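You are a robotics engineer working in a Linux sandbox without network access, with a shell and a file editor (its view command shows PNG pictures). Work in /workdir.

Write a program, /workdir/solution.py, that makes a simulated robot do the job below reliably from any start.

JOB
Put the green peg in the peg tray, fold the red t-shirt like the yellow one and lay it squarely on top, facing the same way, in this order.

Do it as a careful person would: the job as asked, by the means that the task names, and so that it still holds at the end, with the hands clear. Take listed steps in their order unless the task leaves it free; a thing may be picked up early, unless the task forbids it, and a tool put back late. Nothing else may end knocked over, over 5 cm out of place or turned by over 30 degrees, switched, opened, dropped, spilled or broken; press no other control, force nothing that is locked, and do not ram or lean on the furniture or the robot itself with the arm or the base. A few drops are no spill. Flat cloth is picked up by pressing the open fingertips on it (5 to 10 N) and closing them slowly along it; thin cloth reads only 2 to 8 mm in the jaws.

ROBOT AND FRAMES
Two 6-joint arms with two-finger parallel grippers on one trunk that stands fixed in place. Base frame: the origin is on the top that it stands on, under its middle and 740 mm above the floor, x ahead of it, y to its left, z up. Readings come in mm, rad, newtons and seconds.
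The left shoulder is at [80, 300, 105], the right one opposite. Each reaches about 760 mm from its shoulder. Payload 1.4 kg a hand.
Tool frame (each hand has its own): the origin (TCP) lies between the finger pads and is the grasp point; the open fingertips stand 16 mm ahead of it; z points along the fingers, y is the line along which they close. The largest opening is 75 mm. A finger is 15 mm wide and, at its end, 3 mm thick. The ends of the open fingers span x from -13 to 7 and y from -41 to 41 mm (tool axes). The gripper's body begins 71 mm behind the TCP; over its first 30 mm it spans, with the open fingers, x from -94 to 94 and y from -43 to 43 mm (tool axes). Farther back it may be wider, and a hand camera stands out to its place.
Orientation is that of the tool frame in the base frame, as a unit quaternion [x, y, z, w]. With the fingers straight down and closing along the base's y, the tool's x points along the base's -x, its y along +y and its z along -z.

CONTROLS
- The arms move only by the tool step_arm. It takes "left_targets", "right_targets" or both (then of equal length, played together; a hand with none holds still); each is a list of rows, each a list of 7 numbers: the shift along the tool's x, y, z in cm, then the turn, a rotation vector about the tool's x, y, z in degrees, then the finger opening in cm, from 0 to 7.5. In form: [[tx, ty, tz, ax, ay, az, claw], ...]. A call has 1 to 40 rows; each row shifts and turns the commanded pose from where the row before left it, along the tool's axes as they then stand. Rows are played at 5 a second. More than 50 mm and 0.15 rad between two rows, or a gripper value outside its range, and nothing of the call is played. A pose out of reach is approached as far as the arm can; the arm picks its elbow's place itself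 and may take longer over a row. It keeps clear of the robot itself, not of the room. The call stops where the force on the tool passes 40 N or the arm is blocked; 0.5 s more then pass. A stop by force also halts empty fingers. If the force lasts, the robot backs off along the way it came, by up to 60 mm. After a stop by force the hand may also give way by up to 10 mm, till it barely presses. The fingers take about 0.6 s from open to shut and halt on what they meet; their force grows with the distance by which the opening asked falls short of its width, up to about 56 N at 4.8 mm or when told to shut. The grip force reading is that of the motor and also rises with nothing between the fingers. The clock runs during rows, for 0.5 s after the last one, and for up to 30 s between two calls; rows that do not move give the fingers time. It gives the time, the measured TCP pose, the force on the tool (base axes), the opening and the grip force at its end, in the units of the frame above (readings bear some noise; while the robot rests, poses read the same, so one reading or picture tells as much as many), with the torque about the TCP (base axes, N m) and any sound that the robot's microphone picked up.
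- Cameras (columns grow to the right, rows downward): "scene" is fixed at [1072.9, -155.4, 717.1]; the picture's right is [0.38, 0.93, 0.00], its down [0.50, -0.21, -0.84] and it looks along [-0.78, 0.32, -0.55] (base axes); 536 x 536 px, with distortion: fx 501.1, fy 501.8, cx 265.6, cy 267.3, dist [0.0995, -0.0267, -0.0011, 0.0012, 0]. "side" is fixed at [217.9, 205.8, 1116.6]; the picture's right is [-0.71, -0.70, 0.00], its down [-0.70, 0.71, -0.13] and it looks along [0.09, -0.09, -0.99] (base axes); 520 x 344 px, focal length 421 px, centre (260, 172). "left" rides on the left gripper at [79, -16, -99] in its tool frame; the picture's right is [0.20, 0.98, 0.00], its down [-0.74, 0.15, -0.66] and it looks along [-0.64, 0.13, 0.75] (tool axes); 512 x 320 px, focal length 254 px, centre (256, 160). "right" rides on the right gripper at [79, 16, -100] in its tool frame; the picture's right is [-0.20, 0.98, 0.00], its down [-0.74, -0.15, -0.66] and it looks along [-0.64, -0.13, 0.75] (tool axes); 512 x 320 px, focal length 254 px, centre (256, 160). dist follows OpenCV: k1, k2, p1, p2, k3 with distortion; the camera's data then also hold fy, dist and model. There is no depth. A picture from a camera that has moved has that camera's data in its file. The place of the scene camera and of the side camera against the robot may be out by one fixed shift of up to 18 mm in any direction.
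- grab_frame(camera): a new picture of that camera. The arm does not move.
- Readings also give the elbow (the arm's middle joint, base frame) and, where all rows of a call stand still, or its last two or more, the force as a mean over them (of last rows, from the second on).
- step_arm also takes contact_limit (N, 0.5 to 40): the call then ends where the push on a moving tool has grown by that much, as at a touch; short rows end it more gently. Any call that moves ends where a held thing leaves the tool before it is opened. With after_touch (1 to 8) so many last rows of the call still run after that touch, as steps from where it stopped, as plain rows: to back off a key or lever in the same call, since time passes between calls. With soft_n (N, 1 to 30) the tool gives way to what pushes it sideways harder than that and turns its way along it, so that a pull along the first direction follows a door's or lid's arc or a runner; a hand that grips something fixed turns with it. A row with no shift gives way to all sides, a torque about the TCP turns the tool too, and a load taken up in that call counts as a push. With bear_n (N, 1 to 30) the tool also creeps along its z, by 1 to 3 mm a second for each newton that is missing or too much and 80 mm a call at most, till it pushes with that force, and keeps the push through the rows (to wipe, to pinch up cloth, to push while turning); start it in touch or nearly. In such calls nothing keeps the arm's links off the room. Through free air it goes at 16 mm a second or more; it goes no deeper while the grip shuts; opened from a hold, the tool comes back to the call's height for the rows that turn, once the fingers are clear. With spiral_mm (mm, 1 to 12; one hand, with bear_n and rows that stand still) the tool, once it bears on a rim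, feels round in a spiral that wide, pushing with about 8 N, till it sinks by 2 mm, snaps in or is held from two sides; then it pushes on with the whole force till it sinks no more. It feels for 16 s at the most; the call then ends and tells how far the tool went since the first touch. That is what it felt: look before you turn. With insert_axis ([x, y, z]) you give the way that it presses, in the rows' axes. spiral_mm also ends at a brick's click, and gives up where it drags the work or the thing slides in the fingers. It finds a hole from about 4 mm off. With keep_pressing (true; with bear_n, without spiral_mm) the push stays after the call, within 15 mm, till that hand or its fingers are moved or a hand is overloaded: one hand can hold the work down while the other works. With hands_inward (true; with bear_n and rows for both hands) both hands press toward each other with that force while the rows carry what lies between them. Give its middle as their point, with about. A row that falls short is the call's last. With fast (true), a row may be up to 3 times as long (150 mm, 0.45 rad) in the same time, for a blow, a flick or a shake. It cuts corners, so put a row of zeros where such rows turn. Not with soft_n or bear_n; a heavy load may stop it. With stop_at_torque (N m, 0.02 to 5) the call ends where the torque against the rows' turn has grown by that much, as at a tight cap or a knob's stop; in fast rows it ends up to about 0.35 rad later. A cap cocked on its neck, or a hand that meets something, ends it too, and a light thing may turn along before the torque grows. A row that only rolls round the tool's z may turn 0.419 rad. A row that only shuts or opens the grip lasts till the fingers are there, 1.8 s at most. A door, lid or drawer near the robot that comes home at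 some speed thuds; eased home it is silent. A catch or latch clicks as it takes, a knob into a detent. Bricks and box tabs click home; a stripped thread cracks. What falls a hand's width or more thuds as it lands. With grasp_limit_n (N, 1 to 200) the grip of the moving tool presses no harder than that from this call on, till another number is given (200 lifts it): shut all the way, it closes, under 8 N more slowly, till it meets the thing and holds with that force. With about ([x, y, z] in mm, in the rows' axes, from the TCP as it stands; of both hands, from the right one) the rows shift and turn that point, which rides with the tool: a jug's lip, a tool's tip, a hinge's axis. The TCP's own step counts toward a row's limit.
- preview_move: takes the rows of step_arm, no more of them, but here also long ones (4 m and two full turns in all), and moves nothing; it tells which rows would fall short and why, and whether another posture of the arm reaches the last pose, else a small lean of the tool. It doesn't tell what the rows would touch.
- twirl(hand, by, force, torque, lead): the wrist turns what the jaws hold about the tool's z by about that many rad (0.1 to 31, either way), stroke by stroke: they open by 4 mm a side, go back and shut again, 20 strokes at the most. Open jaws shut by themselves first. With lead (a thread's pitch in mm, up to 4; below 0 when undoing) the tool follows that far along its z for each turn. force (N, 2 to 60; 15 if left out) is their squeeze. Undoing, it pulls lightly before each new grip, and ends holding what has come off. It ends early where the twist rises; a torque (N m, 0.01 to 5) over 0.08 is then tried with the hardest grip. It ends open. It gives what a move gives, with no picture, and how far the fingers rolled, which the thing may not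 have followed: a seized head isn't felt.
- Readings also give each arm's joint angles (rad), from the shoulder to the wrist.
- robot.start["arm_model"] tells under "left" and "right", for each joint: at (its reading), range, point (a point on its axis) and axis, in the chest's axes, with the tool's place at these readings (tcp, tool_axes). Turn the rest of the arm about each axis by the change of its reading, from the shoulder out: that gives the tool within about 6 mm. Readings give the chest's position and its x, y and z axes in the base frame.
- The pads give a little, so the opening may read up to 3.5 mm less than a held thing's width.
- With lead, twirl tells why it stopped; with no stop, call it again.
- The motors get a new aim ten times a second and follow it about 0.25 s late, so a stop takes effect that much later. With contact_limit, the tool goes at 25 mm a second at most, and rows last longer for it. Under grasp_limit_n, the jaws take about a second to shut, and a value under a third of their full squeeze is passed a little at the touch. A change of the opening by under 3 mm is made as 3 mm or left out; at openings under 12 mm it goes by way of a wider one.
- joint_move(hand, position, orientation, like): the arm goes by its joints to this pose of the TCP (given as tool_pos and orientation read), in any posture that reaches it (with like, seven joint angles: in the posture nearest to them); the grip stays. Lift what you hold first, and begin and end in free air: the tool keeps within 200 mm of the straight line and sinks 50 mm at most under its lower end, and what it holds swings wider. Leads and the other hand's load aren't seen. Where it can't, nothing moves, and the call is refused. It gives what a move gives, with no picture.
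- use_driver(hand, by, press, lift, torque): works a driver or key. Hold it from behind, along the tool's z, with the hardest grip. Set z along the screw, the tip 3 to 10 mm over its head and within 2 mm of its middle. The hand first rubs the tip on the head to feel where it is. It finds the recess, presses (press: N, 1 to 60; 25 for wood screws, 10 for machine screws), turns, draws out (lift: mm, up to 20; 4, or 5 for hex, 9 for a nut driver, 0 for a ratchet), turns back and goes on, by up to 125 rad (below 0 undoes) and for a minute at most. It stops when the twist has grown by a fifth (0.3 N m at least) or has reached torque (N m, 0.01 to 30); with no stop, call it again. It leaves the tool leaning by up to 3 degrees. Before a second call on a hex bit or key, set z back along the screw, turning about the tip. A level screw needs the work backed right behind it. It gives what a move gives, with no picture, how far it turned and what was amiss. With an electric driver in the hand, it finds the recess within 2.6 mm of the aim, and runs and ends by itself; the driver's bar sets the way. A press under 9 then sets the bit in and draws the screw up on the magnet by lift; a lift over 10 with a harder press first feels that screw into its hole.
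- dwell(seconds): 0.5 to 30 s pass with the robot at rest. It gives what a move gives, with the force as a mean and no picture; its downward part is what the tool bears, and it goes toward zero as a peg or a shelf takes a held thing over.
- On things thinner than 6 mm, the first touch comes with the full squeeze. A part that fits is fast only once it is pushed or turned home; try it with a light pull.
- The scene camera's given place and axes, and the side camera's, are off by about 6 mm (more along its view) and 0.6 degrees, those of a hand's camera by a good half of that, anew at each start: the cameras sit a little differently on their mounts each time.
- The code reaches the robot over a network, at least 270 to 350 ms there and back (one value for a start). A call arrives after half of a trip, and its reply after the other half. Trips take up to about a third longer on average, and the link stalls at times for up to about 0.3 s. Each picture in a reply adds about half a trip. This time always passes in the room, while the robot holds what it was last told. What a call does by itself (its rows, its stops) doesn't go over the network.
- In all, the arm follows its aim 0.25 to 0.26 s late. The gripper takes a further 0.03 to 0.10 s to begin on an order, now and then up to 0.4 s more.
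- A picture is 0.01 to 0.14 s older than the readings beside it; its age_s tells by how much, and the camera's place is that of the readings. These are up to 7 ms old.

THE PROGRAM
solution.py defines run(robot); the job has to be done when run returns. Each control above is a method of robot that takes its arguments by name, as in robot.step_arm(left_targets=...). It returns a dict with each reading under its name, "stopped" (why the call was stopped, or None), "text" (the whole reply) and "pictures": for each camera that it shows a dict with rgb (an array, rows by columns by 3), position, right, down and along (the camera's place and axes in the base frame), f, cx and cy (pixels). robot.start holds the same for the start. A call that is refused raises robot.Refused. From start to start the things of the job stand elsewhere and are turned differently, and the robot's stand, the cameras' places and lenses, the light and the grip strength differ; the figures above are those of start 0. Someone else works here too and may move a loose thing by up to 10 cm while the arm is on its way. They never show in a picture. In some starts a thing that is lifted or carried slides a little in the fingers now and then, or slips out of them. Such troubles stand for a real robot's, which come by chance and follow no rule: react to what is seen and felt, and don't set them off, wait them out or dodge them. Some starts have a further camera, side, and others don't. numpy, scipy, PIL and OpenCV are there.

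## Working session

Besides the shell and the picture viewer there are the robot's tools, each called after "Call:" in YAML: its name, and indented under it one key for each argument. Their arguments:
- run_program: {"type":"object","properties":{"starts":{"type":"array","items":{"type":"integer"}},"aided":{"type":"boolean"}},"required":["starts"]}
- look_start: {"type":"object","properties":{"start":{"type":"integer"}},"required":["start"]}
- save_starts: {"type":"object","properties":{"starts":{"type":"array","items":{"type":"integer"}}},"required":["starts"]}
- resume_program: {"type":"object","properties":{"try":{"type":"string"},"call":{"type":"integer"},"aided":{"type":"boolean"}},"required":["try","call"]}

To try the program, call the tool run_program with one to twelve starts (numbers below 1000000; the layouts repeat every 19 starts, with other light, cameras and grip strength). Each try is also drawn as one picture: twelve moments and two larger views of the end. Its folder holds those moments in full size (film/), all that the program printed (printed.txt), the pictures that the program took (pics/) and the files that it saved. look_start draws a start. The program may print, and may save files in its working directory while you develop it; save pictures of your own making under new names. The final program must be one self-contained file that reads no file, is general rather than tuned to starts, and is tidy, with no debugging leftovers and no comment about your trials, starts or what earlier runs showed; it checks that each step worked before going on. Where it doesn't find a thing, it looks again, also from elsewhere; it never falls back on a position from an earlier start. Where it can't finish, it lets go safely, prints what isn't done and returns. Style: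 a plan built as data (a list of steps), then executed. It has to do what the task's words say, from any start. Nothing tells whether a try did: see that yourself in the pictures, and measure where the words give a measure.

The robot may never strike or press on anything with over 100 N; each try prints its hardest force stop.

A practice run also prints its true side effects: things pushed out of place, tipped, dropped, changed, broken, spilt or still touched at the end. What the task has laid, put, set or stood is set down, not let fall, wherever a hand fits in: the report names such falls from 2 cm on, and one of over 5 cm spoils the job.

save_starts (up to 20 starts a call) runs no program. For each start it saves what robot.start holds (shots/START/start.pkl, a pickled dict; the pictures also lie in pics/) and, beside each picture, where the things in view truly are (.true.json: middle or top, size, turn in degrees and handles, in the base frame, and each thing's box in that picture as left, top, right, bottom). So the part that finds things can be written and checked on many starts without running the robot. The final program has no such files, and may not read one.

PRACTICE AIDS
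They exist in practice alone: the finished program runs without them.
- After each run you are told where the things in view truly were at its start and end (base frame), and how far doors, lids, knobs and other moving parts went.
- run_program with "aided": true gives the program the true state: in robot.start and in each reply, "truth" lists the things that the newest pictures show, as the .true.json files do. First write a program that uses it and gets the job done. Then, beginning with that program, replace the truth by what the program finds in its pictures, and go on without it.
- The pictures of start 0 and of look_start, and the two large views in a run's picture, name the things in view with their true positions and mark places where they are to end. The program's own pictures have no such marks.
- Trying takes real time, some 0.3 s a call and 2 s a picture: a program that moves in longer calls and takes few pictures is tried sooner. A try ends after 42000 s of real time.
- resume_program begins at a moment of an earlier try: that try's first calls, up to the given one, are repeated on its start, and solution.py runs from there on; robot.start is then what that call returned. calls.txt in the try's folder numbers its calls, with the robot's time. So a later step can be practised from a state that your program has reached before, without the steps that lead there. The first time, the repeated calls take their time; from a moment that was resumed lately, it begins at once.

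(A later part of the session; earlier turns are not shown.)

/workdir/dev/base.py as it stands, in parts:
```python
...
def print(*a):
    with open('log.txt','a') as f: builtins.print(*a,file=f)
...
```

Call:
run_program:
  starts: [0,1,2,4,5,7,8,9,12,13,15,16]
  aided: true

```text
start 0: the simulator could not run this start; take another

start 1: the program ran to its end; ended at 54 s after 20 calls; force stops 0; side effects: wj tee is still touched; picture: runs/014_start1/film.png
truly, at the start (base frame, mm): green peg middle [206.0, -194.0, 8.0], turned 13.0 degrees; peg tray top [354.0, 400.0, 5.0], turned 45.0 degrees; red t-shirt middle [334.0, 126.0, 26.0], its own corners (two of the hem, then the upper outer ends) [[331.0, 145.0, 1.0], [298.0, 87.0, 1.0], [278.0, 50.0, 5.0], [365.0, 220.0, 1.0]], the middle of its top edge [235.0, 68.0, 1.0], 24% lying open; peg tray middle [354.0, 400.0, 15.0], turned 45.0 degrees; blue peg middle [342.0, 420.0, 13.0], turned 48.0 degrees; folded yellow t-shirt middle [573.0, 264.0, 31.0], turned 41.0 degrees; folded blue t-shirt middle [575.0, 263.0, 10.0], turned 38.0 degrees
truly, at the end (base frame, mm): green peg middle [366.0, 390.0, 13.0], turned 44.0 degrees; peg tray top [354.0, 400.0, 5.0], turned 45.0 degrees; red t-shirt middle [416.0, -129.0, -63.0], its own corners (two of the hem, then the upper outer ends) [[579.0, -50.0, -173.0], [417.0, -166.0, -311.0], [370.0, -238.0, -127.0], [497.0, -35.0, 55.0]], the middle of its top edge [310.0, -182.0, 69.0], 16% lying open; folded blue t-shirt middle [575.0, 263.0, 10.0], turned 38.0 degrees; folded yellow t-shirt middle [573.0, 264.0, 31.0], turned 41.0 degrees

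start 2: the program ran to its end; ended at 284 s after 98 calls; force stops 0; side effects: wj pile was pushed out of place; wj pile was pushed out of place; picture: runs/014_start2/film.png
truly, at the start (base frame, mm): green peg middle [263.0, -172.0, 8.0], turned -179.0 degrees; peg tray top [401.0, 439.0, 5.0], turned 61.0 degrees; red t-shirt middle [369.0, 138.0, 26.0], its own corners (two of the hem, then the upper outer ends) [[369.0, 157.0, 1.0], [328.0, 104.0, 1.0], [302.0, 70.0, 5.0], [414.0, 226.0, 1.0]], the middle of its top edge [262.0, 95.0, 1.0], 24% lying open; peg tray middle [401.0, 439.0, 15.0], turned 61.0 degrees; blue peg middle [384.0, 454.0, 13.0], turned 64.0 degrees; folded yellow t-shirt middle [663.0, 351.0, 31.0], turned 50.0 degrees; folded blue t-shirt middle [658.0, 347.0, 10.0], turned 47.0 degrees
truly, at the end (base frame, mm): green peg middle [421.0, 432.0, 13.0], turned -121.0 degrees; peg tray top [403.0, 438.0, 5.0], turned 60.0 degrees; red t-shirt middle [590.0, 223.0, 47.0], its own corners (two of the hem, then the upper outer ends) [[474.0, 267.0, 43.0], [512.0, 146.0, 55.0], [517.0, 218.0, 45.0], [478.0, 250.0, 45.0]], the middle of its top edge [556.0, 336.0, 22.0], 27% lying open; blue peg middle [386.0, 454.0, 13.0], turned 63.0 degrees; peg tray middle [403.0, 438.0, 15.0], turned 60.0 degrees

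start 4: the simulator could not run this start; take another

start 5: the program ran to its end; ended at 50 s after 20 calls; force stops 0; side effects: wj tee is still touched; picture: runs/014_start5/film.png
truly, at the start (base frame, mm): green peg middle [181.0, -95.0, 8.0], turned 174.0 degrees; peg tray top [321.0, 423.0, 5.0], turned 76.0 degrees; red t-shirt middle [230.0, 71.0, 26.0], its own corners (two of the hem, then the upper outer ends) [[219.0, 87.0, 1.0], [213.0, 20.0, 1.0], [210.0, -22.0, 5.0], [219.0, 169.0, 1.0]], the middle of its top edge [163.0, -23.0, 1.0], 24% lying open; folded yellow t-shirt middle [541.0, 309.0, 31.0], turned 52.0 degrees; folded blue t-shirt middle [536.0, 304.0, 10.0], turned 50.0 degrees; peg tray middle [321.0, 423.0, 15.0], turned 76.0 degrees; blue peg middle [301.0, 433.0, 13.0], turned 79.0 degrees
truly, at the end (base frame, mm): green peg middle [340.0, 413.0, 13.0], turned -107.0 degrees; peg tray top [323.0, 423.0, 5.0], turned 76.0 degrees; red t-shirt middle [404.0, -161.0, 21.0], its own corners (two of the hem, then the upper outer ends) [[506.0, -55.0, -142.0], [382.0, -215.0, -215.0], [356.0, -307.0, 6.0], [500.0, -44.0, 119.0]], the middle of its top edge [330.0, -209.0, 141.0], 15% lying open; folded blue t-shirt middle [536.0, 304.0, 10.0], turned 50.0 degrees; folded yellow t-shirt middle [541.0, 309.0, 31.0], turned 52.0 degrees

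start 7: the program ran to its end; ended at 52 s after 21 calls; force stops 0; side effects: wj tee is still touched; picture: runs/014_start7/film.png
truly, at the start (base frame, mm): green peg middle [225.0, 153.0, 8.0], turned -87.0 degrees; peg tray top [386.0, 538.0, 5.0], turned 30.0 degrees; red t-shirt middle [406.0, 141.0, 26.0], its own corners (two of the hem, then the upper outer ends) [[400.0, 159.0, 1.0], [377.0, 96.0, 1.0], [363.0, 56.0, 5.0], [420.0, 239.0, 1.0]], the middle of its top edge [317.0, 67.0, 1.0], 24% lying open; peg tray middle [386.0, 538.0, 15.0], turned 30.0 degrees; blue peg middle [379.0, 560.0, 13.0], turned 33.0 degrees; folded yellow t-shirt middle [691.0, 381.0, 31.0], turned 52.0 degrees; folded blue t-shirt middle [685.0, 376.0, 10.0], turned 50.0 degrees
truly, at the end (base frame, mm): green peg middle [388.0, 540.0, 13.0], turned 28.0 degrees; peg tray top [386.0, 538.0, 5.0], turned 30.0 degrees; red t-shirt middle [409.0, -29.0, 171.0], its own corners (two of the hem, then the upper outer ends) [[538.0, 74.0, 28.0], [376.0, -47.0, 1.0], [347.0, -157.0, 121.0], [495.0, 62.0, 280.0]], the middle of its top edge [331.0, -98.0, 270.0], 16% lying open; folded yellow t-shirt middle [691.0, 381.0, 31.0], turned 52.0 degrees; folded blue t-shirt middle [685.0, 376.0, 10.0], turned 50.0 degrees

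start 8: the program ran to its end; ended at 54 s after 21 calls; force stops 0; side effects: wj tee is still touched; picture: runs/014_start8/film.png
truly, at the start (base frame, mm): green peg middle [117.0, 15.0, 8.0], turned 165.0 degrees; peg tray top [410.0, 508.0, 5.0], turned 29.0 degrees; red t-shirt middle [405.0, 144.0, 26.0], its own corners (two of the hem, then the upper outer ends) [[401.0, 162.0, 1.0], [372.0, 102.0, 1.0], [355.0, 63.0, 5.0], [429.0, 240.0, 1.0]], the middle of its top edge [310.0, 79.0, 1.0], 24% lying open; peg tray middle [410.0, 508.0, 15.0], turned 29.0 degrees; blue peg middle [404.0, 530.0, 13.0], turned 32.0 degrees; folded yellow t-shirt middle [672.0, 448.0, 31.0], turned 46.0 degrees; folded blue t-shirt middle [671.0, 445.0, 10.0], turned 43.0 degrees
truly, at the end (base frame, mm): green peg middle [423.0, 494.0, 13.0], turned -150.0 degrees; peg tray top [410.0, 508.0, 5.0], turned 29.0 degrees; red t-shirt middle [444.0, -135.0, 167.0], its own corners (two of the hem, then the upper outer ends) [[578.0, -67.0, 33.0], [406.0, -191.0, -85.0], [370.0, -235.0, 118.0], [528.0, -39.0, 275.0]], the middle of its top edge [341.0, -185.0, 307.0], 15% lying open

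start 9: the program ran to its end; ended at 57 s after 21 calls; force stops 0; side effects: wj tee is still touched; picture: runs/014_start9/film.png
truly, at the start (base frame, mm): green peg middle [317.0, -69.0, 8.0], turned -4.0 degrees; peg tray top [485.0, 485.0, 5.0], turned 32.0 degrees; red t-shirt middle [353.0, 203.0, 26.0], its own corners (two of the hem, then the upper outer ends) [[342.0, 218.0, 1.0], [336.0, 152.0, 1.0], [334.0, 110.0, 5.0], [341.0, 301.0, 1.0]], the middle of its top edge [287.0, 109.0, 1.0], 24% lying open; peg tray middle [485.0, 485.0, 15.0], turned 32.0 degrees; blue peg middle [477.0, 506.0, 13.0], turned 35.0 degrees; folded yellow t-shirt middle [676.0, 366.0, 31.0], turned 45.0 degrees; folded blue t-shirt middle [675.0, 363.0, 10.0], turned 43.0 degrees
truly, at the end (base frame, mm): green peg middle [509.0, 471.0, 13.0], turned 33.0 degrees; peg tray top [489.0, 480.0, 5.0], turned 30.0 degrees; red t-shirt middle [359.0, 5.0, 8.0], its own corners (two of the hem, then the upper outer ends) [[568.0, 119.0, 6.0], [519.0, -105.0, -76.0], [312.0, -160.0, 29.0], [354.0, 166.0, 32.0]], the middle of its top edge [197.0, -2.0, 41.0], 64% lying open; peg tray middle [489.0, 480.0, 15.0], turned 30.0 degrees; blue peg middle [482.0, 502.0, 13.0], turned 34.0 degrees; folded blue t-shirt middle [675.0, 363.0, 10.0], turned 43.0 degrees; folded yellow t-shirt middle [676.0, 366.0, 31.0], turned 45.0 degrees

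start 12: the simulator could not run this start; take another

start 13: the program ran to its end; ended at 225 s after 83 calls; force stops 1, the hardest at 40 N; side effects: none; picture: runs/014_start13/film.png
truly, at the start (base frame, mm): green peg middle [273.0, -64.0, 8.0], turned 25.0 degrees; peg tray top [355.0, 448.0, 5.0], turned 84.0 degrees; red t-shirt middle [330.0, 196.0, 26.0], its own corners (two of the hem, then the upper outer ends) [[318.0, 211.0, 1.0], [320.0, 144.0, 1.0], [323.0, 102.0, 5.0], [306.0, 292.0, 1.0]], the middle of its top edge [276.0, 95.0, 1.0], 24% lying open; folded yellow t-shirt middle [559.0, 319.0, 31.0], turned 43.0 degrees; peg tray middle [355.0, 448.0, 15.0], turned 84.0 degrees; folded blue t-shirt middle [559.0, 318.0, 10.0], turned 41.0 degrees; blue peg middle [334.0, 455.0, 13.0], turned 87.0 degrees
truly, at the end (base frame, mm): green peg middle [373.0, 442.0, 13.0], turned 83.0 degrees; peg tray top [356.0, 448.0, 5.0], turned 84.0 degrees; red t-shirt middle [576.0, 290.0, 56.0], its own corners (two of the hem, then the upper outer ends) [[441.0, 327.0, 45.0], [442.0, 321.0, 43.0], [557.0, 169.0, 5.0], [534.0, 313.0, 55.0]], the middle of its top edge [570.0, 390.0, 43.0], 25% lying open; blue peg middle [334.0, 455.0, 13.0], turned 87.0 degrees; peg tray middle [356.0, 448.0, 15.0], turned 84.0 degrees

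start 15: the simulator could not run this start; take another

start 16: the simulator could not run this start; take another
```

```bash
cd /workdir; ls runs | grep 014; for n in 1 5 7 8 9; do echo "=== $n"; grep -v '^     ' runs/014_start$n/log.txt | tail -8 | cut -c1-330; done
```

```text
014_start0
014_start1
014_start12
014_start13
014_start15
014_start16
014_start2
014_start4
014_start5
014_start7
014_start8
014_start9
=== 1
  File "solution.py", line 339, in play
    self.reading = self.robot.step_arm(**rows, **options)
Refused: the controller broke the call off; the robot may have moved

=== 5
  File "solution.py", line 339, in play
    self.reading = self.robot.step_arm(**rows, **options)
Refused: the controller broke the call off; the robot may have moved

=== 7
  File "solution.py", line 339, in play
    self.reading = self.robot.step_arm(**rows, **options)
Refused: the controller broke the call off; the robot may have moved

=== 8
  File "solution.py", line 339, in play
    self.reading = self.robot.step_arm(**rows, **options)
Refused: the controller broke the call off; the robot may have moved

=== 9
  File "solution.py", line 339, in play
    self.reading = self.robot.step_arm(**rows, **options)
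Refused: the controller broke the call off; the robot may have moved
```

```bash
cd /workdir; for n in 0 4 12 15 16 1 5; do echo "=== $n"; ls runs/014_start$n | tr '\n' ' '; echo; grep  '^\[' runs/014_start$n/log.txt | tail -3 | cut -c1-230; tail -3 runs/014_start$n/calls.txt | cut -c1-200; done
```

```text
=== 0
log.txt pics printed.txt snaps.txt solution.py states.pkl 
[41.7s real 182] open_heap rows 25  
[44.2s real 315] open_heap rows 2  
[45.3s real 389] open_heap rows 1  
=== 4
log.txt pics printed.txt snaps.txt solution.py states.pkl 
[38.4s real 290] open_heap rows 27  
[40.9s real 341] open_heap rows 2  
[42.3s real 429] open_heap rows 3  
=== 12
log.txt pics printed.txt snaps.txt solution.py states.pkl 
[37.2s real 206] open_heap rows 26  
[39.6s real 343] open_heap rows 2  
[40.9s real 429] open_heap rows 2  
=== 15
log.txt pics printed.txt snaps.txt solution.py states.pkl 
[39.8s real 270] open_heap rows 24  
[42.2s real 426] open_heap rows 2  
[43.5s real 499] open_heap rows 2  
=== 16
log.txt pics printed.txt snaps.txt solution.py states.pkl 
[44.1s real 162] open_heap rows 27  
[46.8s real 293] open_heap rows 3  
[48.2s real 383] open_heap rows 3  
=== 1
calls.txt film film.png log.txt pics printed.txt snaps.txt solution.py states.pkl 
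[43.0s real 364] open_heap rows 2  
[46.4s real 671] open_heap rows 10  
[46.4s real 1264] open_heap rows 39  
17 41.7 s step_arm
18 43.0 s step_arm
19 46.4 s step_arm
=== 5
calls.txt film film.png log.txt pics printed.txt snaps.txt solution.py states.pkl 
[40.3s real 485] open_heap rows 2  
[43.0s real 751] open_heap rows 9  
[43.0s real 1346] open_heap rows 36  
17 39.0 s step_arm
18 40.3 s step_arm
19 43.0 s step_armtail: cannot open 'runs/014_start0/calls.txt' for reading: No such file or directory
tail: cannot open 'runs/014_start4/calls.txt' for reading: No such file or directory
tail: cannot open 'runs/014_start12/calls.txt' for reading: No such file or directory
tail: cannot open 'runs/014_start15/calls.txt' for reading: No such file or directory
tail: cannot open 'runs/014_start16/calls.txt' for reading: No such file or directory
```

```bash
cd /workdir; for n in 2 13; do echo "=== $n"; grep -v '^     ' runs/014_start$n/log.txt | grep -v hinge | cut -c1-260; done
```

```text
=== 2
VARIANT 2 {'bite': 34, 'sweep': 1.0, 'rise': 0.2, 'tent': 36, 'lean': 0.6, 'strip': 1, 'inset': 30, 'half': 44, 'side': 56, 'back': 'press', 'apex': 135, 'force': 5}
== put_peg 0 call 0
[3.3s real 10] put_peg rows 12  
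   truth [[372, -150, 1], [305, -158, 1], [263, -164, 5], [453, -133, 1]] neck [252, -118, 1] open 0.24 top 73.0 
   box ('brown', 'blue', 'green') Box(centre=array([622.,  44.,  30.]), angle=np.float64(0.2919066569490907), size=(174.24017333984375, 95.24403381347656))
   pile [ 740. -212.   42.] 95 true []
   box ['green'] Box(centre=array([  84., -300.,   12.]), angle=np.float64(-0.7853946347090037), size=(98.99497985839844, 21.20359230041504))
[10.2s real 31] put_peg rows 26  
   again ['green'] (array([-22., -16.,   0.]), 2)
[12.4s real 38] put_peg rows 4  
[14.0s real 43] put_peg rows 4  
[16.9s real 53] put_peg rows 4  
[22.0s real 79] put_peg rows 21  
   again ('brown', 'blue') (array([ 6., -6.,  0.]), 0)
[24.1s real 90] put_peg rows 3  
[25.3s real 96] put_peg rows 2  
[28.3s real 109] put_peg rows 9  
[31.1s real 122] put_peg rows 10  
   truth [[372, -150, 1], [305, -158, 1], [263, -164, 5], [453, -133, 1]] neck [252, -118, 1] open 0.24 top 73.0 
   box ('brown', 'blue', 'green') Box(centre=array([602.,  24.,  30.]), angle=np.float64(0.3700335501618186), size=(174.0778350830078, 97.62744903564453))
   pile [ 718. -228.   42.] 95 true [([717, -221, 31], 95.0), ([711, -220, 10], 92.0)]
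== open_heap 0 call 14
   pinch {'right': (array([ 234.4, -152.5,    1. ]), 5), 'left': (array([ 460.4, -131.4,    1. ]), 95)}
[39.0s real 176] open_heap rows 27  
   miss right [ 234.4 -152.5    1. ] -> [-2.  2.  0.]
   miss left [ 460.4 -131.4    1. ] -> [3.8 7.9 0. ]
[41.5s real 314] open_heap rows 2  
[43.1s real 402] open_heap rows 3  
[53.8s real 1302] open_heap rows 9  
[64.2s real 1682] open_heap rows 43  
[66.1s real 1713] open_heap rows 5  
[71.7s real 1736] open_heap rows 24  
   truth [[450, -296, 12], [252, -407, -50], [140, -287, 15], [348, -41, 1]] neck [120, -72, 2] open 0.66 top 34.0 
== bare_side 0 call 24
   pinch {'right': (array([ 418.8, -288.5,    3. ]), 107), 'left': (array([346.6, -48.4,   2. ]), -163)}
   STANCE bare_side right [ 418.8 -288.5    3. ] tilt 31 off 1 slant -0.1
[77.7s real 1754] bare_side rows 21  
   miss right [ 418.8 -288.5    3. ] -> [-0.4 13.4  0. ]
   miss left [346.6 -48.4   2. ] -> [2. 6. 0.]
[80.0s real 1767] bare_side rows 2  
[84.0s real 1843] bare_side rows 13  
[92.3s real 2019] bare_side rows 37  
[94.4s real 2063] bare_side rows 6  
[100.5s real 2085] bare_side rows 26  
   truth [[115, -87, 14], [63, -258, 20], [300, -413, -50], [359, -13, 21]] neck [424, -235, 23] open 0.8 top 29.0 
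== fold_sides 0 call 33
   pinch {'right': (array([  60. , -238.4,    3. ]), 76), 'left': (array([ 391.9, -319.9,    3. ]), 76)}
[108.8s real 2101] fold_sides rows 33  
   miss right [  60.  -238.4    3. ] -> [ 0. 16.  0.]
   miss left [ 391.9 -319.9    3. ] -> [-1.9  8.   0. ]
[111.3s real 2111] fold_sides rows 3  
[114.3s real 2160] fold_sides rows 11  
[121.2s real 2260] fold_sides rows 30  
   truth [[163, -206, 2], [130, -95, 116], [421, -108, 11], [437, -273, 6]] neck [489, -51, 80] open 0.48 top 162.0 
   seam [ 200.4 -224.3    0. ] 5 {'right': array([ 127.1, -346.8,    0. ]), 'left': array([ 476.3, -323. ,    0. ])} edge -391.0
[126.1s real 2347] fold_sides rows 16  
[129.0s real 2385] fold_sides rows 10  
[135.2s real 2396] fold_sides rows 26  
   truth [[173, -248, 2], [146, -317, 2], [436, -180, 6], [445, -313, 1]] neck [510, -243, 2] open 0.43 top 27.0 
== fold_in_half 0 call 44
   pinch {'left': (array([ 300.4, -202. ,    6. ]), 1), 'right': (array([ 302. , -300.1,    6. ]), 1)}
   STANCE fold_in_half left [ 300.4 -202.     6. ] tilt 39 off 44 slant -0.1
[142.0s real 2409] fold_in_half rows 25  
   miss left [ 300.4 -202.     6. ] -> [-4.  8.  0.]
   miss right [ 302.  -300.1    6. ] -> [ 0.8 12.2  0. ]
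[144.6s real 2420] fold_in_half rows 3  
[146.4s real 2443] fold_in_half rows 2  
[149.2s real 2503] fold_in_half rows 10  
[155.6s real 2657] fold_in_half rows 26  
[158.8s real 2701] fold_in_half rows 11  
[163.8s real 2711] fold_in_half rows 21  
   truth [[301, -173, 10], [219, -328, 7], [252, -228, 13], [282, -151, 7]] neck [292, -204, 10] open 0.27 top 48.0 
== fetch_pile 0 call 55
   STANCE fetch_pile left [ 663.  -228.5   42. ] tilt 32 off 14 slant -1.0
[169.8s real 2726] fetch_pile rows 19  
[176.7s real 2752] fetch_pile rows 30  
[180.5s real 2764] fetch_pile rows 15  
   truth [[301, -173, 10], [219, -328, 7], [252, -228, 13], [282, -151, 7]] neck [292, -204, 10] open 0.27 top 48.0 
   pile [ 470. -236.   42.] 88 true [([717, -221, 31], 95.0), ([711, -220, 10], 92.0)]
== lay_on_pile 0 call 59
[187.5s real 2777] lay_on_pile rows 25  
   miss right [ 405.  -321.8   56. ] -> [-0.6 -5.2  0. ]
   miss left [ 410.2 -172.1   56. ] -> [-0.8  2.8  0. ]
[194.1s real 2790] lay_on_pile rows 23  
   pinch {'right': (array([ 130.9, -166.4,   10. ]), 89), 'left': (array([ 278.7, -168.2,   10. ]), 89)}
[201.3s real 2804] lay_on_pile rows 30  
   miss right [ 130.9 -166.4   10. ] -> [-5.3  7.3  0. ]
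   miss left [ 278.7 -168.2   10. ] -> [-1.1  1.8  0. ]
[203.9s real 2813] lay_on_pile rows 2  
[205.2s real 2824] lay_on_pile rows 2  
[207.9s real 2882] lay_on_pile rows 9  
[210.4s real 2949] lay_on_pile rows 8  
[214.4s real 3040] lay_on_pile rows 16  
[217.2s real 3097] lay_on_pile rows 7  
   truth [[561, -173, 203], [397, -260, 52], [462, -221, 43], [563, -187, 191]] neck [572, -170, 182] open 0.2 top 234.0 
[220.9s real 3191] lay_on_pile rows 9  
[223.7s real 3248] lay_on_pile rows 7  
[229.0s real 3260] lay_on_pile rows 22  
   truth [[406, -154, 29], [381, -261, 22], [455, -221, 38], [402, -168, 27]] neck [427, -154, 51] open 0.25 top 93.0 
== return_pile 0 call 81
[234.8s real 3271] return_pile rows 19  
[241.4s real 3383] return_pile rows 28  
[245.7s real 3396] return_pile rows 17  
   truth [[421, -155, 32], [390, -260, 24], [462, -220, 40], [403, -167, 27]] neck [441, -150, 47] open 0.27 top 83.0 
   pile [ 452. -242.   42.] 92 true [([470, -226, 30], 86.0), ([566, -233, 10], 89.0)]
[251.7s real 3410] return_pile rows 19  
[258.5s real 3578] return_pile rows 30  
[262.8s real 3585] return_pile rows 17  
   truth [[479, -148, 43], [421, -257, 43], [491, -215, 42], [426, -165, 43]] neck [513, -148, 54] open 0.27 top 86.0 
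   pile [ 550. -250.   42.] 88 true [([470, -226, 30], 86.0), ([566, -233, 10], 89.0)]
[270.9s real 3601] return_pile rows 30  
[277.4s real 3748] return_pile rows 28  
[282.7s real 3760] return_pile rows 22  
   truth [[524, -146, 43], [465, -259, 55], [520, -211, 45], [515, -161, 45]] neck [631, -156, 22] open 0.27 top 100.0 
   pile [ 474. -238.   42.] 89 true [([470, -226, 30], 86.0), ([566, -233, 10], 89.0)]
=== 13
VARIANT 13 {'bite': 34, 'sweep': 1.0, 'rise': 0.2, 'tent': 36, 'lean': 0.6, 'strip': 0, 'inset': 22, 'half': 42, 'side': 46, 'back': 'push', 'apex': 155, 'force': 5}
== put_peg 0 call 0
[3.3s real 10] put_peg rows 12  
   truth [[374, -76, 1], [328, -124, 1], [301, -156, 5], [423, -10, 1]] neck [262, -128, 1] open 0.24 top 73.0 
   box ('brown', 'blue', 'green') Box(centre=array([558.,  76.,  30.]), angle=np.float64(0.6701543280190951), size=(152.27357482910156, 84.88865661621094))
   pile [ 610. -162.   42.] 88 true []
   box ['green'] Box(centre=array([ 134., -230.,   12.]), angle=np.float64(-0.3440778828352018), size=(100.61211395263672, 19.505699157714844))
[9.8s real 34] put_peg rows 24  
   again ['green'] (array([  8., -14.,   0.]), -2)
[12.0s real 43] put_peg rows 4  
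[13.3s real 47] put_peg rows 2  
[16.8s real 58] put_peg rows 4  
[21.3s real 82] put_peg rows 18  
   again ('brown', 'blue') (array([ 4., -2.,  0.]), 0)
[23.6s real 94] put_peg rows 3  
[24.8s real 101] put_peg rows 2  
[26.2s real 108] put_peg rows 2  
[28.9s real 121] put_peg rows 8  
[31.6s real 129] put_peg rows 9  
   truth [[374, -76, 1], [328, -124, 1], [301, -156, 5], [423, -10, 1]] neck [262, -128, 1] open 0.24 top 73.0 
   box ('brown', 'blue', 'green') Box(centre=array([566.,  62.,  30.]), angle=np.float64(0.6630734487337651), size=(151.7815399169922, 85.29022216796875))
   pile [ 622. -176.   42.] 92 true [([621, -170, 31], 88.0), ([620, -170, 10], 86.0)]
== open_heap 0 call 15
   pinch {'right': (array([ 265.7, -164.3,    1. ]), 46), 'left': (array([423.6,  -0.5,   1. ]), 136)}
[40.1s real 172] open_heap rows 33  
   miss right [ 265.7 -164.3    1. ] -> [ 8.1 17.9  0. ]
   miss left [423.6  -0.5   1. ] -> [3.9 3.9 0. ]
[42.9s real 331] open_heap rows 2  
[44.3s real 397] open_heap rows 3  
[47.2s real 668] open_heap rows 10  
[53.8s real 1198] open_heap rows 28  
[55.9s real 1316] open_heap rows 6  
[61.6s real 1376] open_heap rows 24  
   truth [[460, -266, 10], [228, -354, -82], [151, -251, 24], [348, -13, 4]] neck [117, -49, 5] open 0.68 top 47.0 
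== bare_side 0 call 25
   pinch {'right': (array([ 423.1, -255.7,    3. ]), 108), 'left': (array([348.2, -14.1,   2. ]), -162)}
   STANCE bare_side right [ 423.1 -255.7    3. ] tilt 32 off 1 slant -0.1
[67.7s real 1400] bare_side rows 22  
   miss right [ 423.1 -255.7    3. ] -> [20.4 15.4  0. ]
   miss left [348.2 -14.1   2. ] -> [7.9 0.1 0. ]
[70.3s real 1418] bare_side rows 2  
[72.2s real 1463] bare_side rows 2  
[75.6s real 1568] bare_side rows 12  
[84.1s real 1762] bare_side rows 38  
[86.3s real 1811] bare_side rows 6  
[92.5s real 1834] bare_side rows 26  
   truth [[131, -63, 7], [42, -283, 2], [354, -354, -90], [349, -4, 15]] neck [440, -206, 18] open 0.78 top 36.0 
== fold_in_half 0 call 35
   pinch {'left': (array([295.1, -39. ,   3. ]), -12), 'right': (array([ 235.4, -311.1,    3. ]), -12)}
[99.2s real 1858] fold_in_half rows 25  
   miss left [295.1 -39.    3. ] -> [4. 0. 0.]
   miss right [ 235.4 -311.1    3. ] -> [30. 14.  0.]
[101.8s real 1870] fold_in_half rows 2  
[103.1s real 1878] fold_in_half rows 2  
[105.8s real 1925] fold_in_half rows 9  
[111.3s real 2038] fold_in_half rows 23  
[113.6s real 2083] fold_in_half rows 7  
[118.8s real 2115] fold_in_half rows 21  
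   truth [[273, -105, 2], [291, -326, -31], [245, -356, -138], [188, -75, 1]] neck [301, -236, 8] open 0.41 top 32.0 
== fetch_pile 0 call 46
[124.1s real 2128] fetch_pile rows 16  
[129.8s real 2159] fetch_pile rows 24  
[133.3s real 2170] fetch_pile rows 13  
   truth [[273, -105, 2], [291, -326, -31], [245, -356, -139], [188, -75, 1]] neck [301, -236, 8] open 0.41 top 32.0 
   pile [ 414. -184.   42.] 82 true [([621, -170, 31], 88.0), ([620, -170, 10], 86.0)]
== lay_on_pile 0 call 50
[140.1s real 2191] lay_on_pile rows 23  
   miss right [ 326.5 -260.6   54. ] -> [7. 6. 0.]
   miss left [ 347.9 -108.1   54. ] -> [4.4 2.5 0. ]
[146.7s real 2207] lay_on_pile rows 22  
   pinch {'right': (array([100.8, -98.9,   4. ]), 94), 'left': (array([252.3, -87.5,   4. ]), 94)}
[154.0s real 2228] lay_on_pile rows 31  
   miss right [100.8 -98.9   4. ] -> [24.2 13.6  0. ]
   miss left [252.3 -87.5   4. ] -> [3.6 3.9 0. ]
[156.3s real 2238] lay_on_pile rows 1  
[157.5s real 2260] lay_on_pile rows 2  
[160.6s real 2332] lay_on_pile rows 11  
[164.2s real 2416] lay_on_pile rows 11  
[167.9s real 2482] lay_on_pile rows 14  
[172.3s real 2575] lay_on_pile rows 15  
   truth [[563, -116, 188], [365, -102, 47], [321, -267, 6], [542, -198, 129]] neck [501, -163, 45] open 0.34 top 204.0 
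[176.7s real 2685] lay_on_pile rows 11  
[179.7s real 2757] lay_on_pile rows 7  
[184.8s real 2771] lay_on_pile rows 21  
   truth [[354, -89, 33], [351, -93, 30], [321, -270, 1], [388, -175, 52]] neck [474, -167, 58] open 0.24 top 109.0 
== return_pile 0 call 72
[192.9s real 2786] return_pile rows 30  
[195.4s real 2811] return_pile rows 21 stopped in row 9 (left hand): the force on the tool passed its limit at 40 N (the readings are from after the stop); the commanded pose is now the mea ['stops so far: 1, the hardest at 40 N', 'stopped in row 9 (left hand)
   SETBACK stopped in row 9 (left hand): the force on the tool passed its limit at 40 N (the readings are from after the stop); the commanded pose is now the measured one
[197.7s real 2840] return_pile rows 7  ['stops so far: 1, the hardest at 40 N']
[204.0s real 2853] return_pile rows 27  ['stops so far: 1, the hardest at 40 N']
   truth [[356, -93, 45], [353, -98, 43], [327, -270, 6], [402, -175, 55]] neck [486, -158, 43] open 0.25 top 101.0 
== return_pile 1 call 78
[212.1s real 2873] return_pile rows 30  ['stops so far: 1, the hardest at 40 N']
[217.3s real 2943] return_pile rows 22  ['stops so far: 1, the hardest at 40 N']
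[223.6s real 2957] return_pile rows 26  ['stops so far: 1, the hardest at 40 N']
   truth [[543, -81, 45], [540, -86, 43], [513, -274, 5], [599, -156, 55]] neck [679, -127, 43] open 0.25 top 100.0 
   pile [ 608. -168.   42.] 87 true [([409, -176, 32], 76.0), ([499, -173, 10], 84.0)]
```

```bash
cd /workdir; for n in 0 2 13; do echo "== $n"; grep -h '^\[' runs/012_start$n/log.txt | grep open_heap | cut -c1-80; done; echo; grep -A12 '43.1s real' runs/014_start2/log.txt | cut -c1-200; cat runs/014_start0/printed.txt; nproc; uptime
```

```text
== 0
[40.4s real 115] open_heap rows 15  
[42.8s real 187] open_heap rows 2  
[44.0s real 224] open_heap rows 2  
[46.6s real 330] open_heap rows 9  
[53.5s real 592] open_heap rows 30  
[55.4s real 639] open_heap rows 5  
[59.1s real 657] open_heap rows 14  
== 2
[40.5s real 115] open_heap rows 30  
[43.1s real 194] open_heap rows 2  
[44.4s real 239] open_heap rows 2  
[47.0s real 366] open_heap rows 9  
[55.6s real 743] open_heap rows 38  
[57.4s real 796] open_heap rows 5  
[63.3s real 810] open_heap rows 25  
== 13
[36.9s real 107] open_heap rows 19  
[39.3s real 177] open_heap rows 2  
[40.6s real 221] open_heap rows 2  
[48.5s real 577] open_heap rows 9  
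[55.7s real 829] open_heap rows 31  
[57.7s real 879] open_heap rows 6  
[61.6s real 895] open_heap rows 15  

[43.1s real 402] open_heap rows 3  
     right at [ 236.8 -150.1   24.5] err [4.4 0.4 3.5] jerr [-0.  -0.6  0.2 -1.  -0.3  0.1] tilt 1 open 55.0 F [0.8 1.  2.2]
     left at [ 463.2 -125.7   22.6] err [-1.  -2.3  1.6] jerr [-0.2 -0.2 -0.1 -0.1 -0.3 -0.3] tilt 0 open 56.1 F [1.1 1.  3. ]
[53.8s real 1302] open_heap rows 9  
     right at [ 245.6 -142.7    1.8] err [22.4  6.1 18.7] jerr [ 0.1 -2.2 -0.8 -3.3 -0.8  0.6] tilt 4 open 6.9 F [-0.5 -4.9  7.4]
     left at [ 468.7 -127.3    0.9] err [  4.8 -10.3  13.9] jerr [ 0.1 -1.8 -0.8 -0.8 -1.4  1.2] tilt 2 open 6.0 F [ 2.  -0.6 11.6]
[64.2s real 1682] open_heap rows 43  
     right at [ 105.7 -108.5   12. ] err [11.5  2.6  2. ] jerr [-0.  -0.2 -0.1 -2.3 -1.4  0.4] tilt 3 open 4.8 F [ 0.8 -2.7 -0.2]
     left at [361.8 -45.2   8.5] err [-5.8  5.7 -1.5] jerr [-0.3  0.4  0.2  1.2 -0.2  1.1] tilt 2 open 4.4 F [ 3.8 -3.2  0.2]
[66.1s real 1713] open_heap rows 5  
     right at [  97.4 -104.1  111.1] err [3.2 7.1 1.1] jerr [-0.3 -0.4 -0.2 -1.2  1.8 -1.3] tilt 2 open 49.5 F [ 0.4  0.  -0.8]
     left at [376.9 -56.4 110.1] err [ 9.3 -5.5  0.1] jerr [ 0.1 -0.6  0.3 -2.3  1.2 -0.6] tilt 3 open 49.9 F [-0.9 -0.1 -0.8]
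[71.7s real 1736] open_heap rows 24  
2
 10:03:06 up  8:03,  0 users,  load average: 0.00, 0.03, 0.00
```

```bash
cd /workdir; cat dev/last.py | head -40; python3 dev/last.py 014 bare_side,fold_sides,fold_in_half,fetch_pile,lay_on_pile,return_pile 2 13 cols=4 2>&1 | tail -3
```

```text
"""python3 dev/last.py RUN tag,tag starts [kw]: last side map of each tag, one row a start"""
import sys,glob,cv2,numpy as np
sys.path.insert(0,'/workdir/dev')
from show import *
run,tags=sys.argv[1:3]; rest=sys.argv[3:]; only=[a for a in rest if a.isdigit()]; kw=dict(res=2.0,u0=-40,u1=580,v0=-420,v1=80); kw.update((a.split('=')[0],float(a.split('=')[1])) for a in rest if '=' in a); cols=int(kw.pop('cols',0)); ims=[]; tags=tags.split(',')
for d in sorted(glob.glob(f'/workdir/runs/{run}_start*'),key=lambda d:int(d.split('start')[1].split('_')[0])):
    s=d.split('start')[1]
    if only and s not in only: continue
    sn=snaps(d)
    for tag in tags:
        hit=[x for x in sn if x[0]==tag and 'side' in x[1]]
        if hit:
            im,px=uvmap(load(hit[-1][1]['side']),**kw); t=hit[-1][2].get('red t-shirt')
            if t:
                for k,p in enumerate(t['own_corners']+[t['neck']]): cv2.putText(im,'0123n'[k],tuple(np.add(px(p@U,p@V),(-4,4)).tolist()),0,0.4,(0,255,0),1)
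            cv2.putText(im,s+' '+tag,(5,15),0,0.5,(0,255,255),1); ims.append(im)
        elif len(tags)>1 and ims: ims.append(np.zeros_like(ims[-1]))
cv2.imwrite('/workdir/dev/o.png',mont(ims,cols or (len(tags) if len(tags)>2 else 4)))
```

View /workdir/dev/o.png

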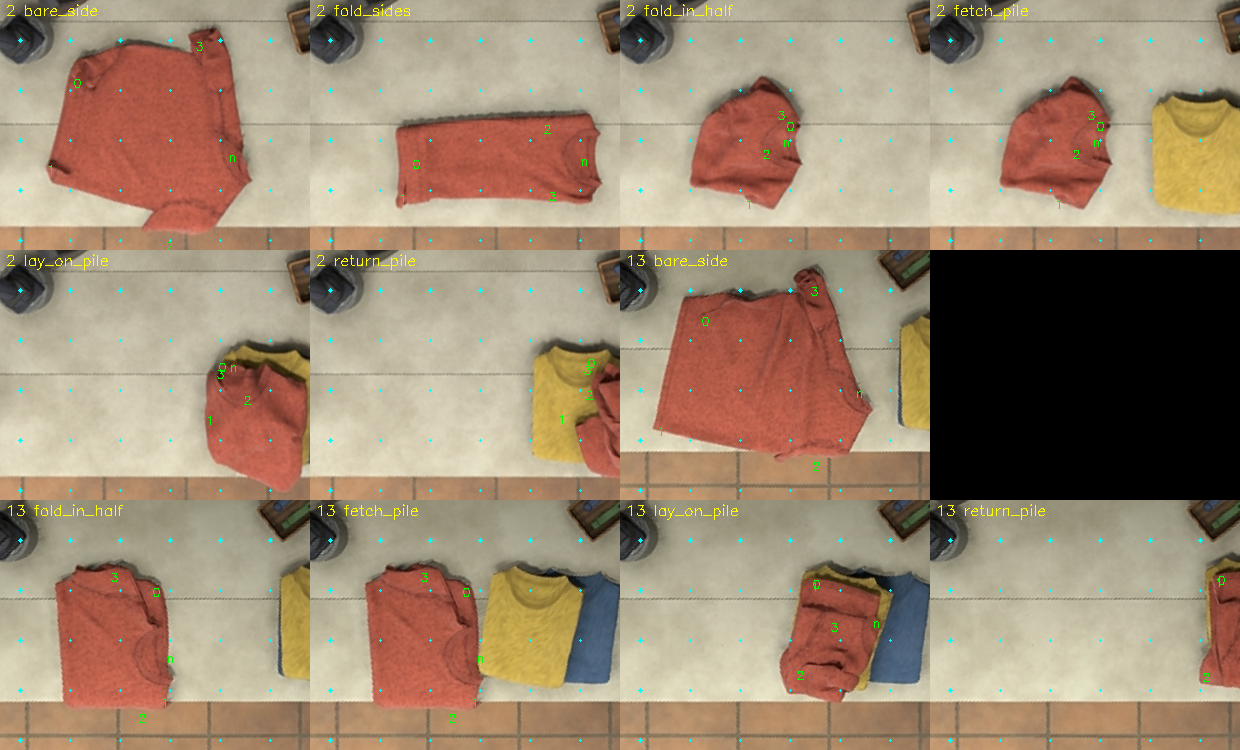

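```bash
cd /workdir; ls runs/014_start13/pics | tr '\n' ' '; python3 - <<'E'
import cv2,glob,numpy as np
fs=sorted(glob.glob('/workdir/runs/014_start13/pics/*scene.png'))
print(fs)
ims=[cv2.resize(cv2.imread(f)[130:470,60:480],None,fx=1.15,fy=1.15) for f in fs[1:7]]
while len(ims)<6: ims.append(ims[0]*0)
cv2.imwrite('/workdir/dev/o.png',np.vstack([np.hstack(ims[:3]),np.hstack(ims[3:6])]))
E
```

```text
000_left.json 000_left.png 000_right.json 000_right.png 000_scene.json 000_scene.png 000_side.json 000_side.png 002_side.json 002_side.png 005_left.json 005_left.png 011_left.json 011_left.png 019_side.json 019_side.png 022_right.json 022_right.png 023_left.json 023_left.png 033_side.json 033_side.png 036_right.json 036_right.png 037_left.json 037_left.png 047_side.json 047_side.png 050_left.json 050_left.png 051_right.json 051_right.png 060_side.json 060_side.png 061_scene.json 061_scene.png 066_side.json 066_side.png 069_right.json 069_right.png 070_left.json 070_left.png 074_right.json 074_right.png 075_left.json 075_left.png 082_scene.json 082_scene.png 084_scene.json 084_scene.png 085_side.json 085_side.png 087_scene.json 087_scene.png 090_side.json 090_side.png 091_scene.json 091_scene.png 097_side.json 097_side.png 098_scene.json 098_scene.png 103_side.json 103_side.png 104_scene.json 104_scene.png ['/workdir/runs/014_start13/pics/000_scene.png', '/workdir/runs/014_start13/pics/061_scene.png', '/workdir/runs/014_start13/pics/082_scene.png', '/workdir/runs/014_start13/pics/084_scene.png', '/workdir/runs/014_start13/pics/087_scene.png', '/workdir/runs/014_start13/pics/091_scene.png', '/workdir/runs/014_start13/pics/098_scene.png', '/workdir/runs/014_start13/pics/104_scene.png']
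```

View /workdir/dev/o.png

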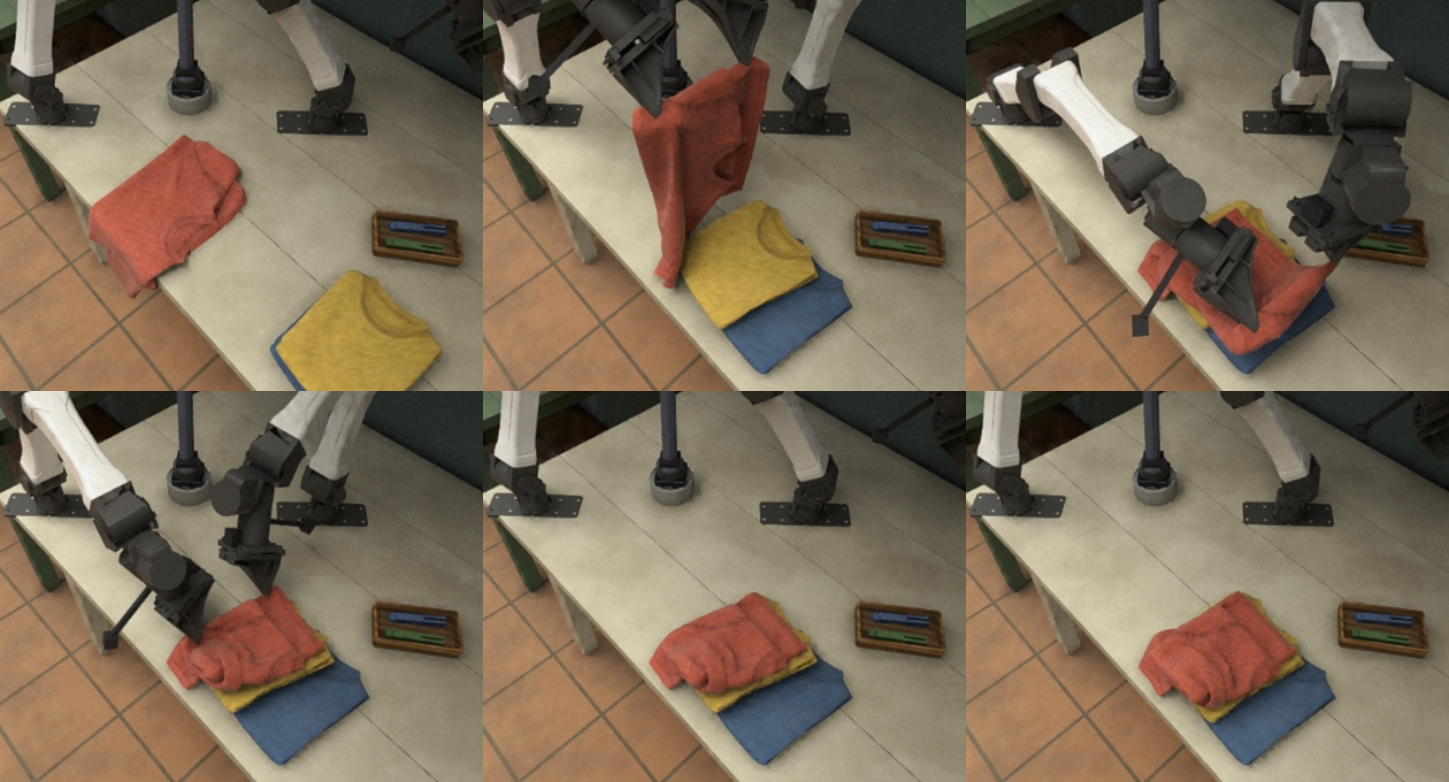

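```bash
cd /workdir; python3 - <<'E'
import cv2,numpy as np
d='/workdir/runs/014_start13/pics/'
a=cv2.resize(cv2.imread(d+'060_side.png'),None,fx=1,fy=1)
print(a.shape)
ims=[cv2.resize(cv2.imread(d+f),(700,450),interpolation=cv2.INTER_CUBIC) for f in ('060_side.png','075_left.png','074_right.png','085_side.png')]
cv2.imwrite('/workdir/dev/o.png',np.vstack([np.hstack(ims[:2]),np.hstack(ims[2:])]))
E
python3 dev/last.py 014 bare_side,fold_in_half,lay_on_pile 13 res=1.0 u0=40 u1=540 v0=-400 v1=30; cp dev/o.png dev/o2.png; python3 - <<'E'
import cv2,numpy as np
d='/workdir/runs/014_start13/pics/'
ims=[cv2.resize(cv2.imread(d+f),(700,450),interpolation=cv2.INTER_CUBIC) for f in ('060_side.png','075_left.png','074_right.png','085_side.png')]
cv2.imwrite('/workdir/dev/o.png',np.vstack([np.hstack(ims[:2]),np.hstack(ims[2:])]))
E
```

```text
(344, 520, 3)
```

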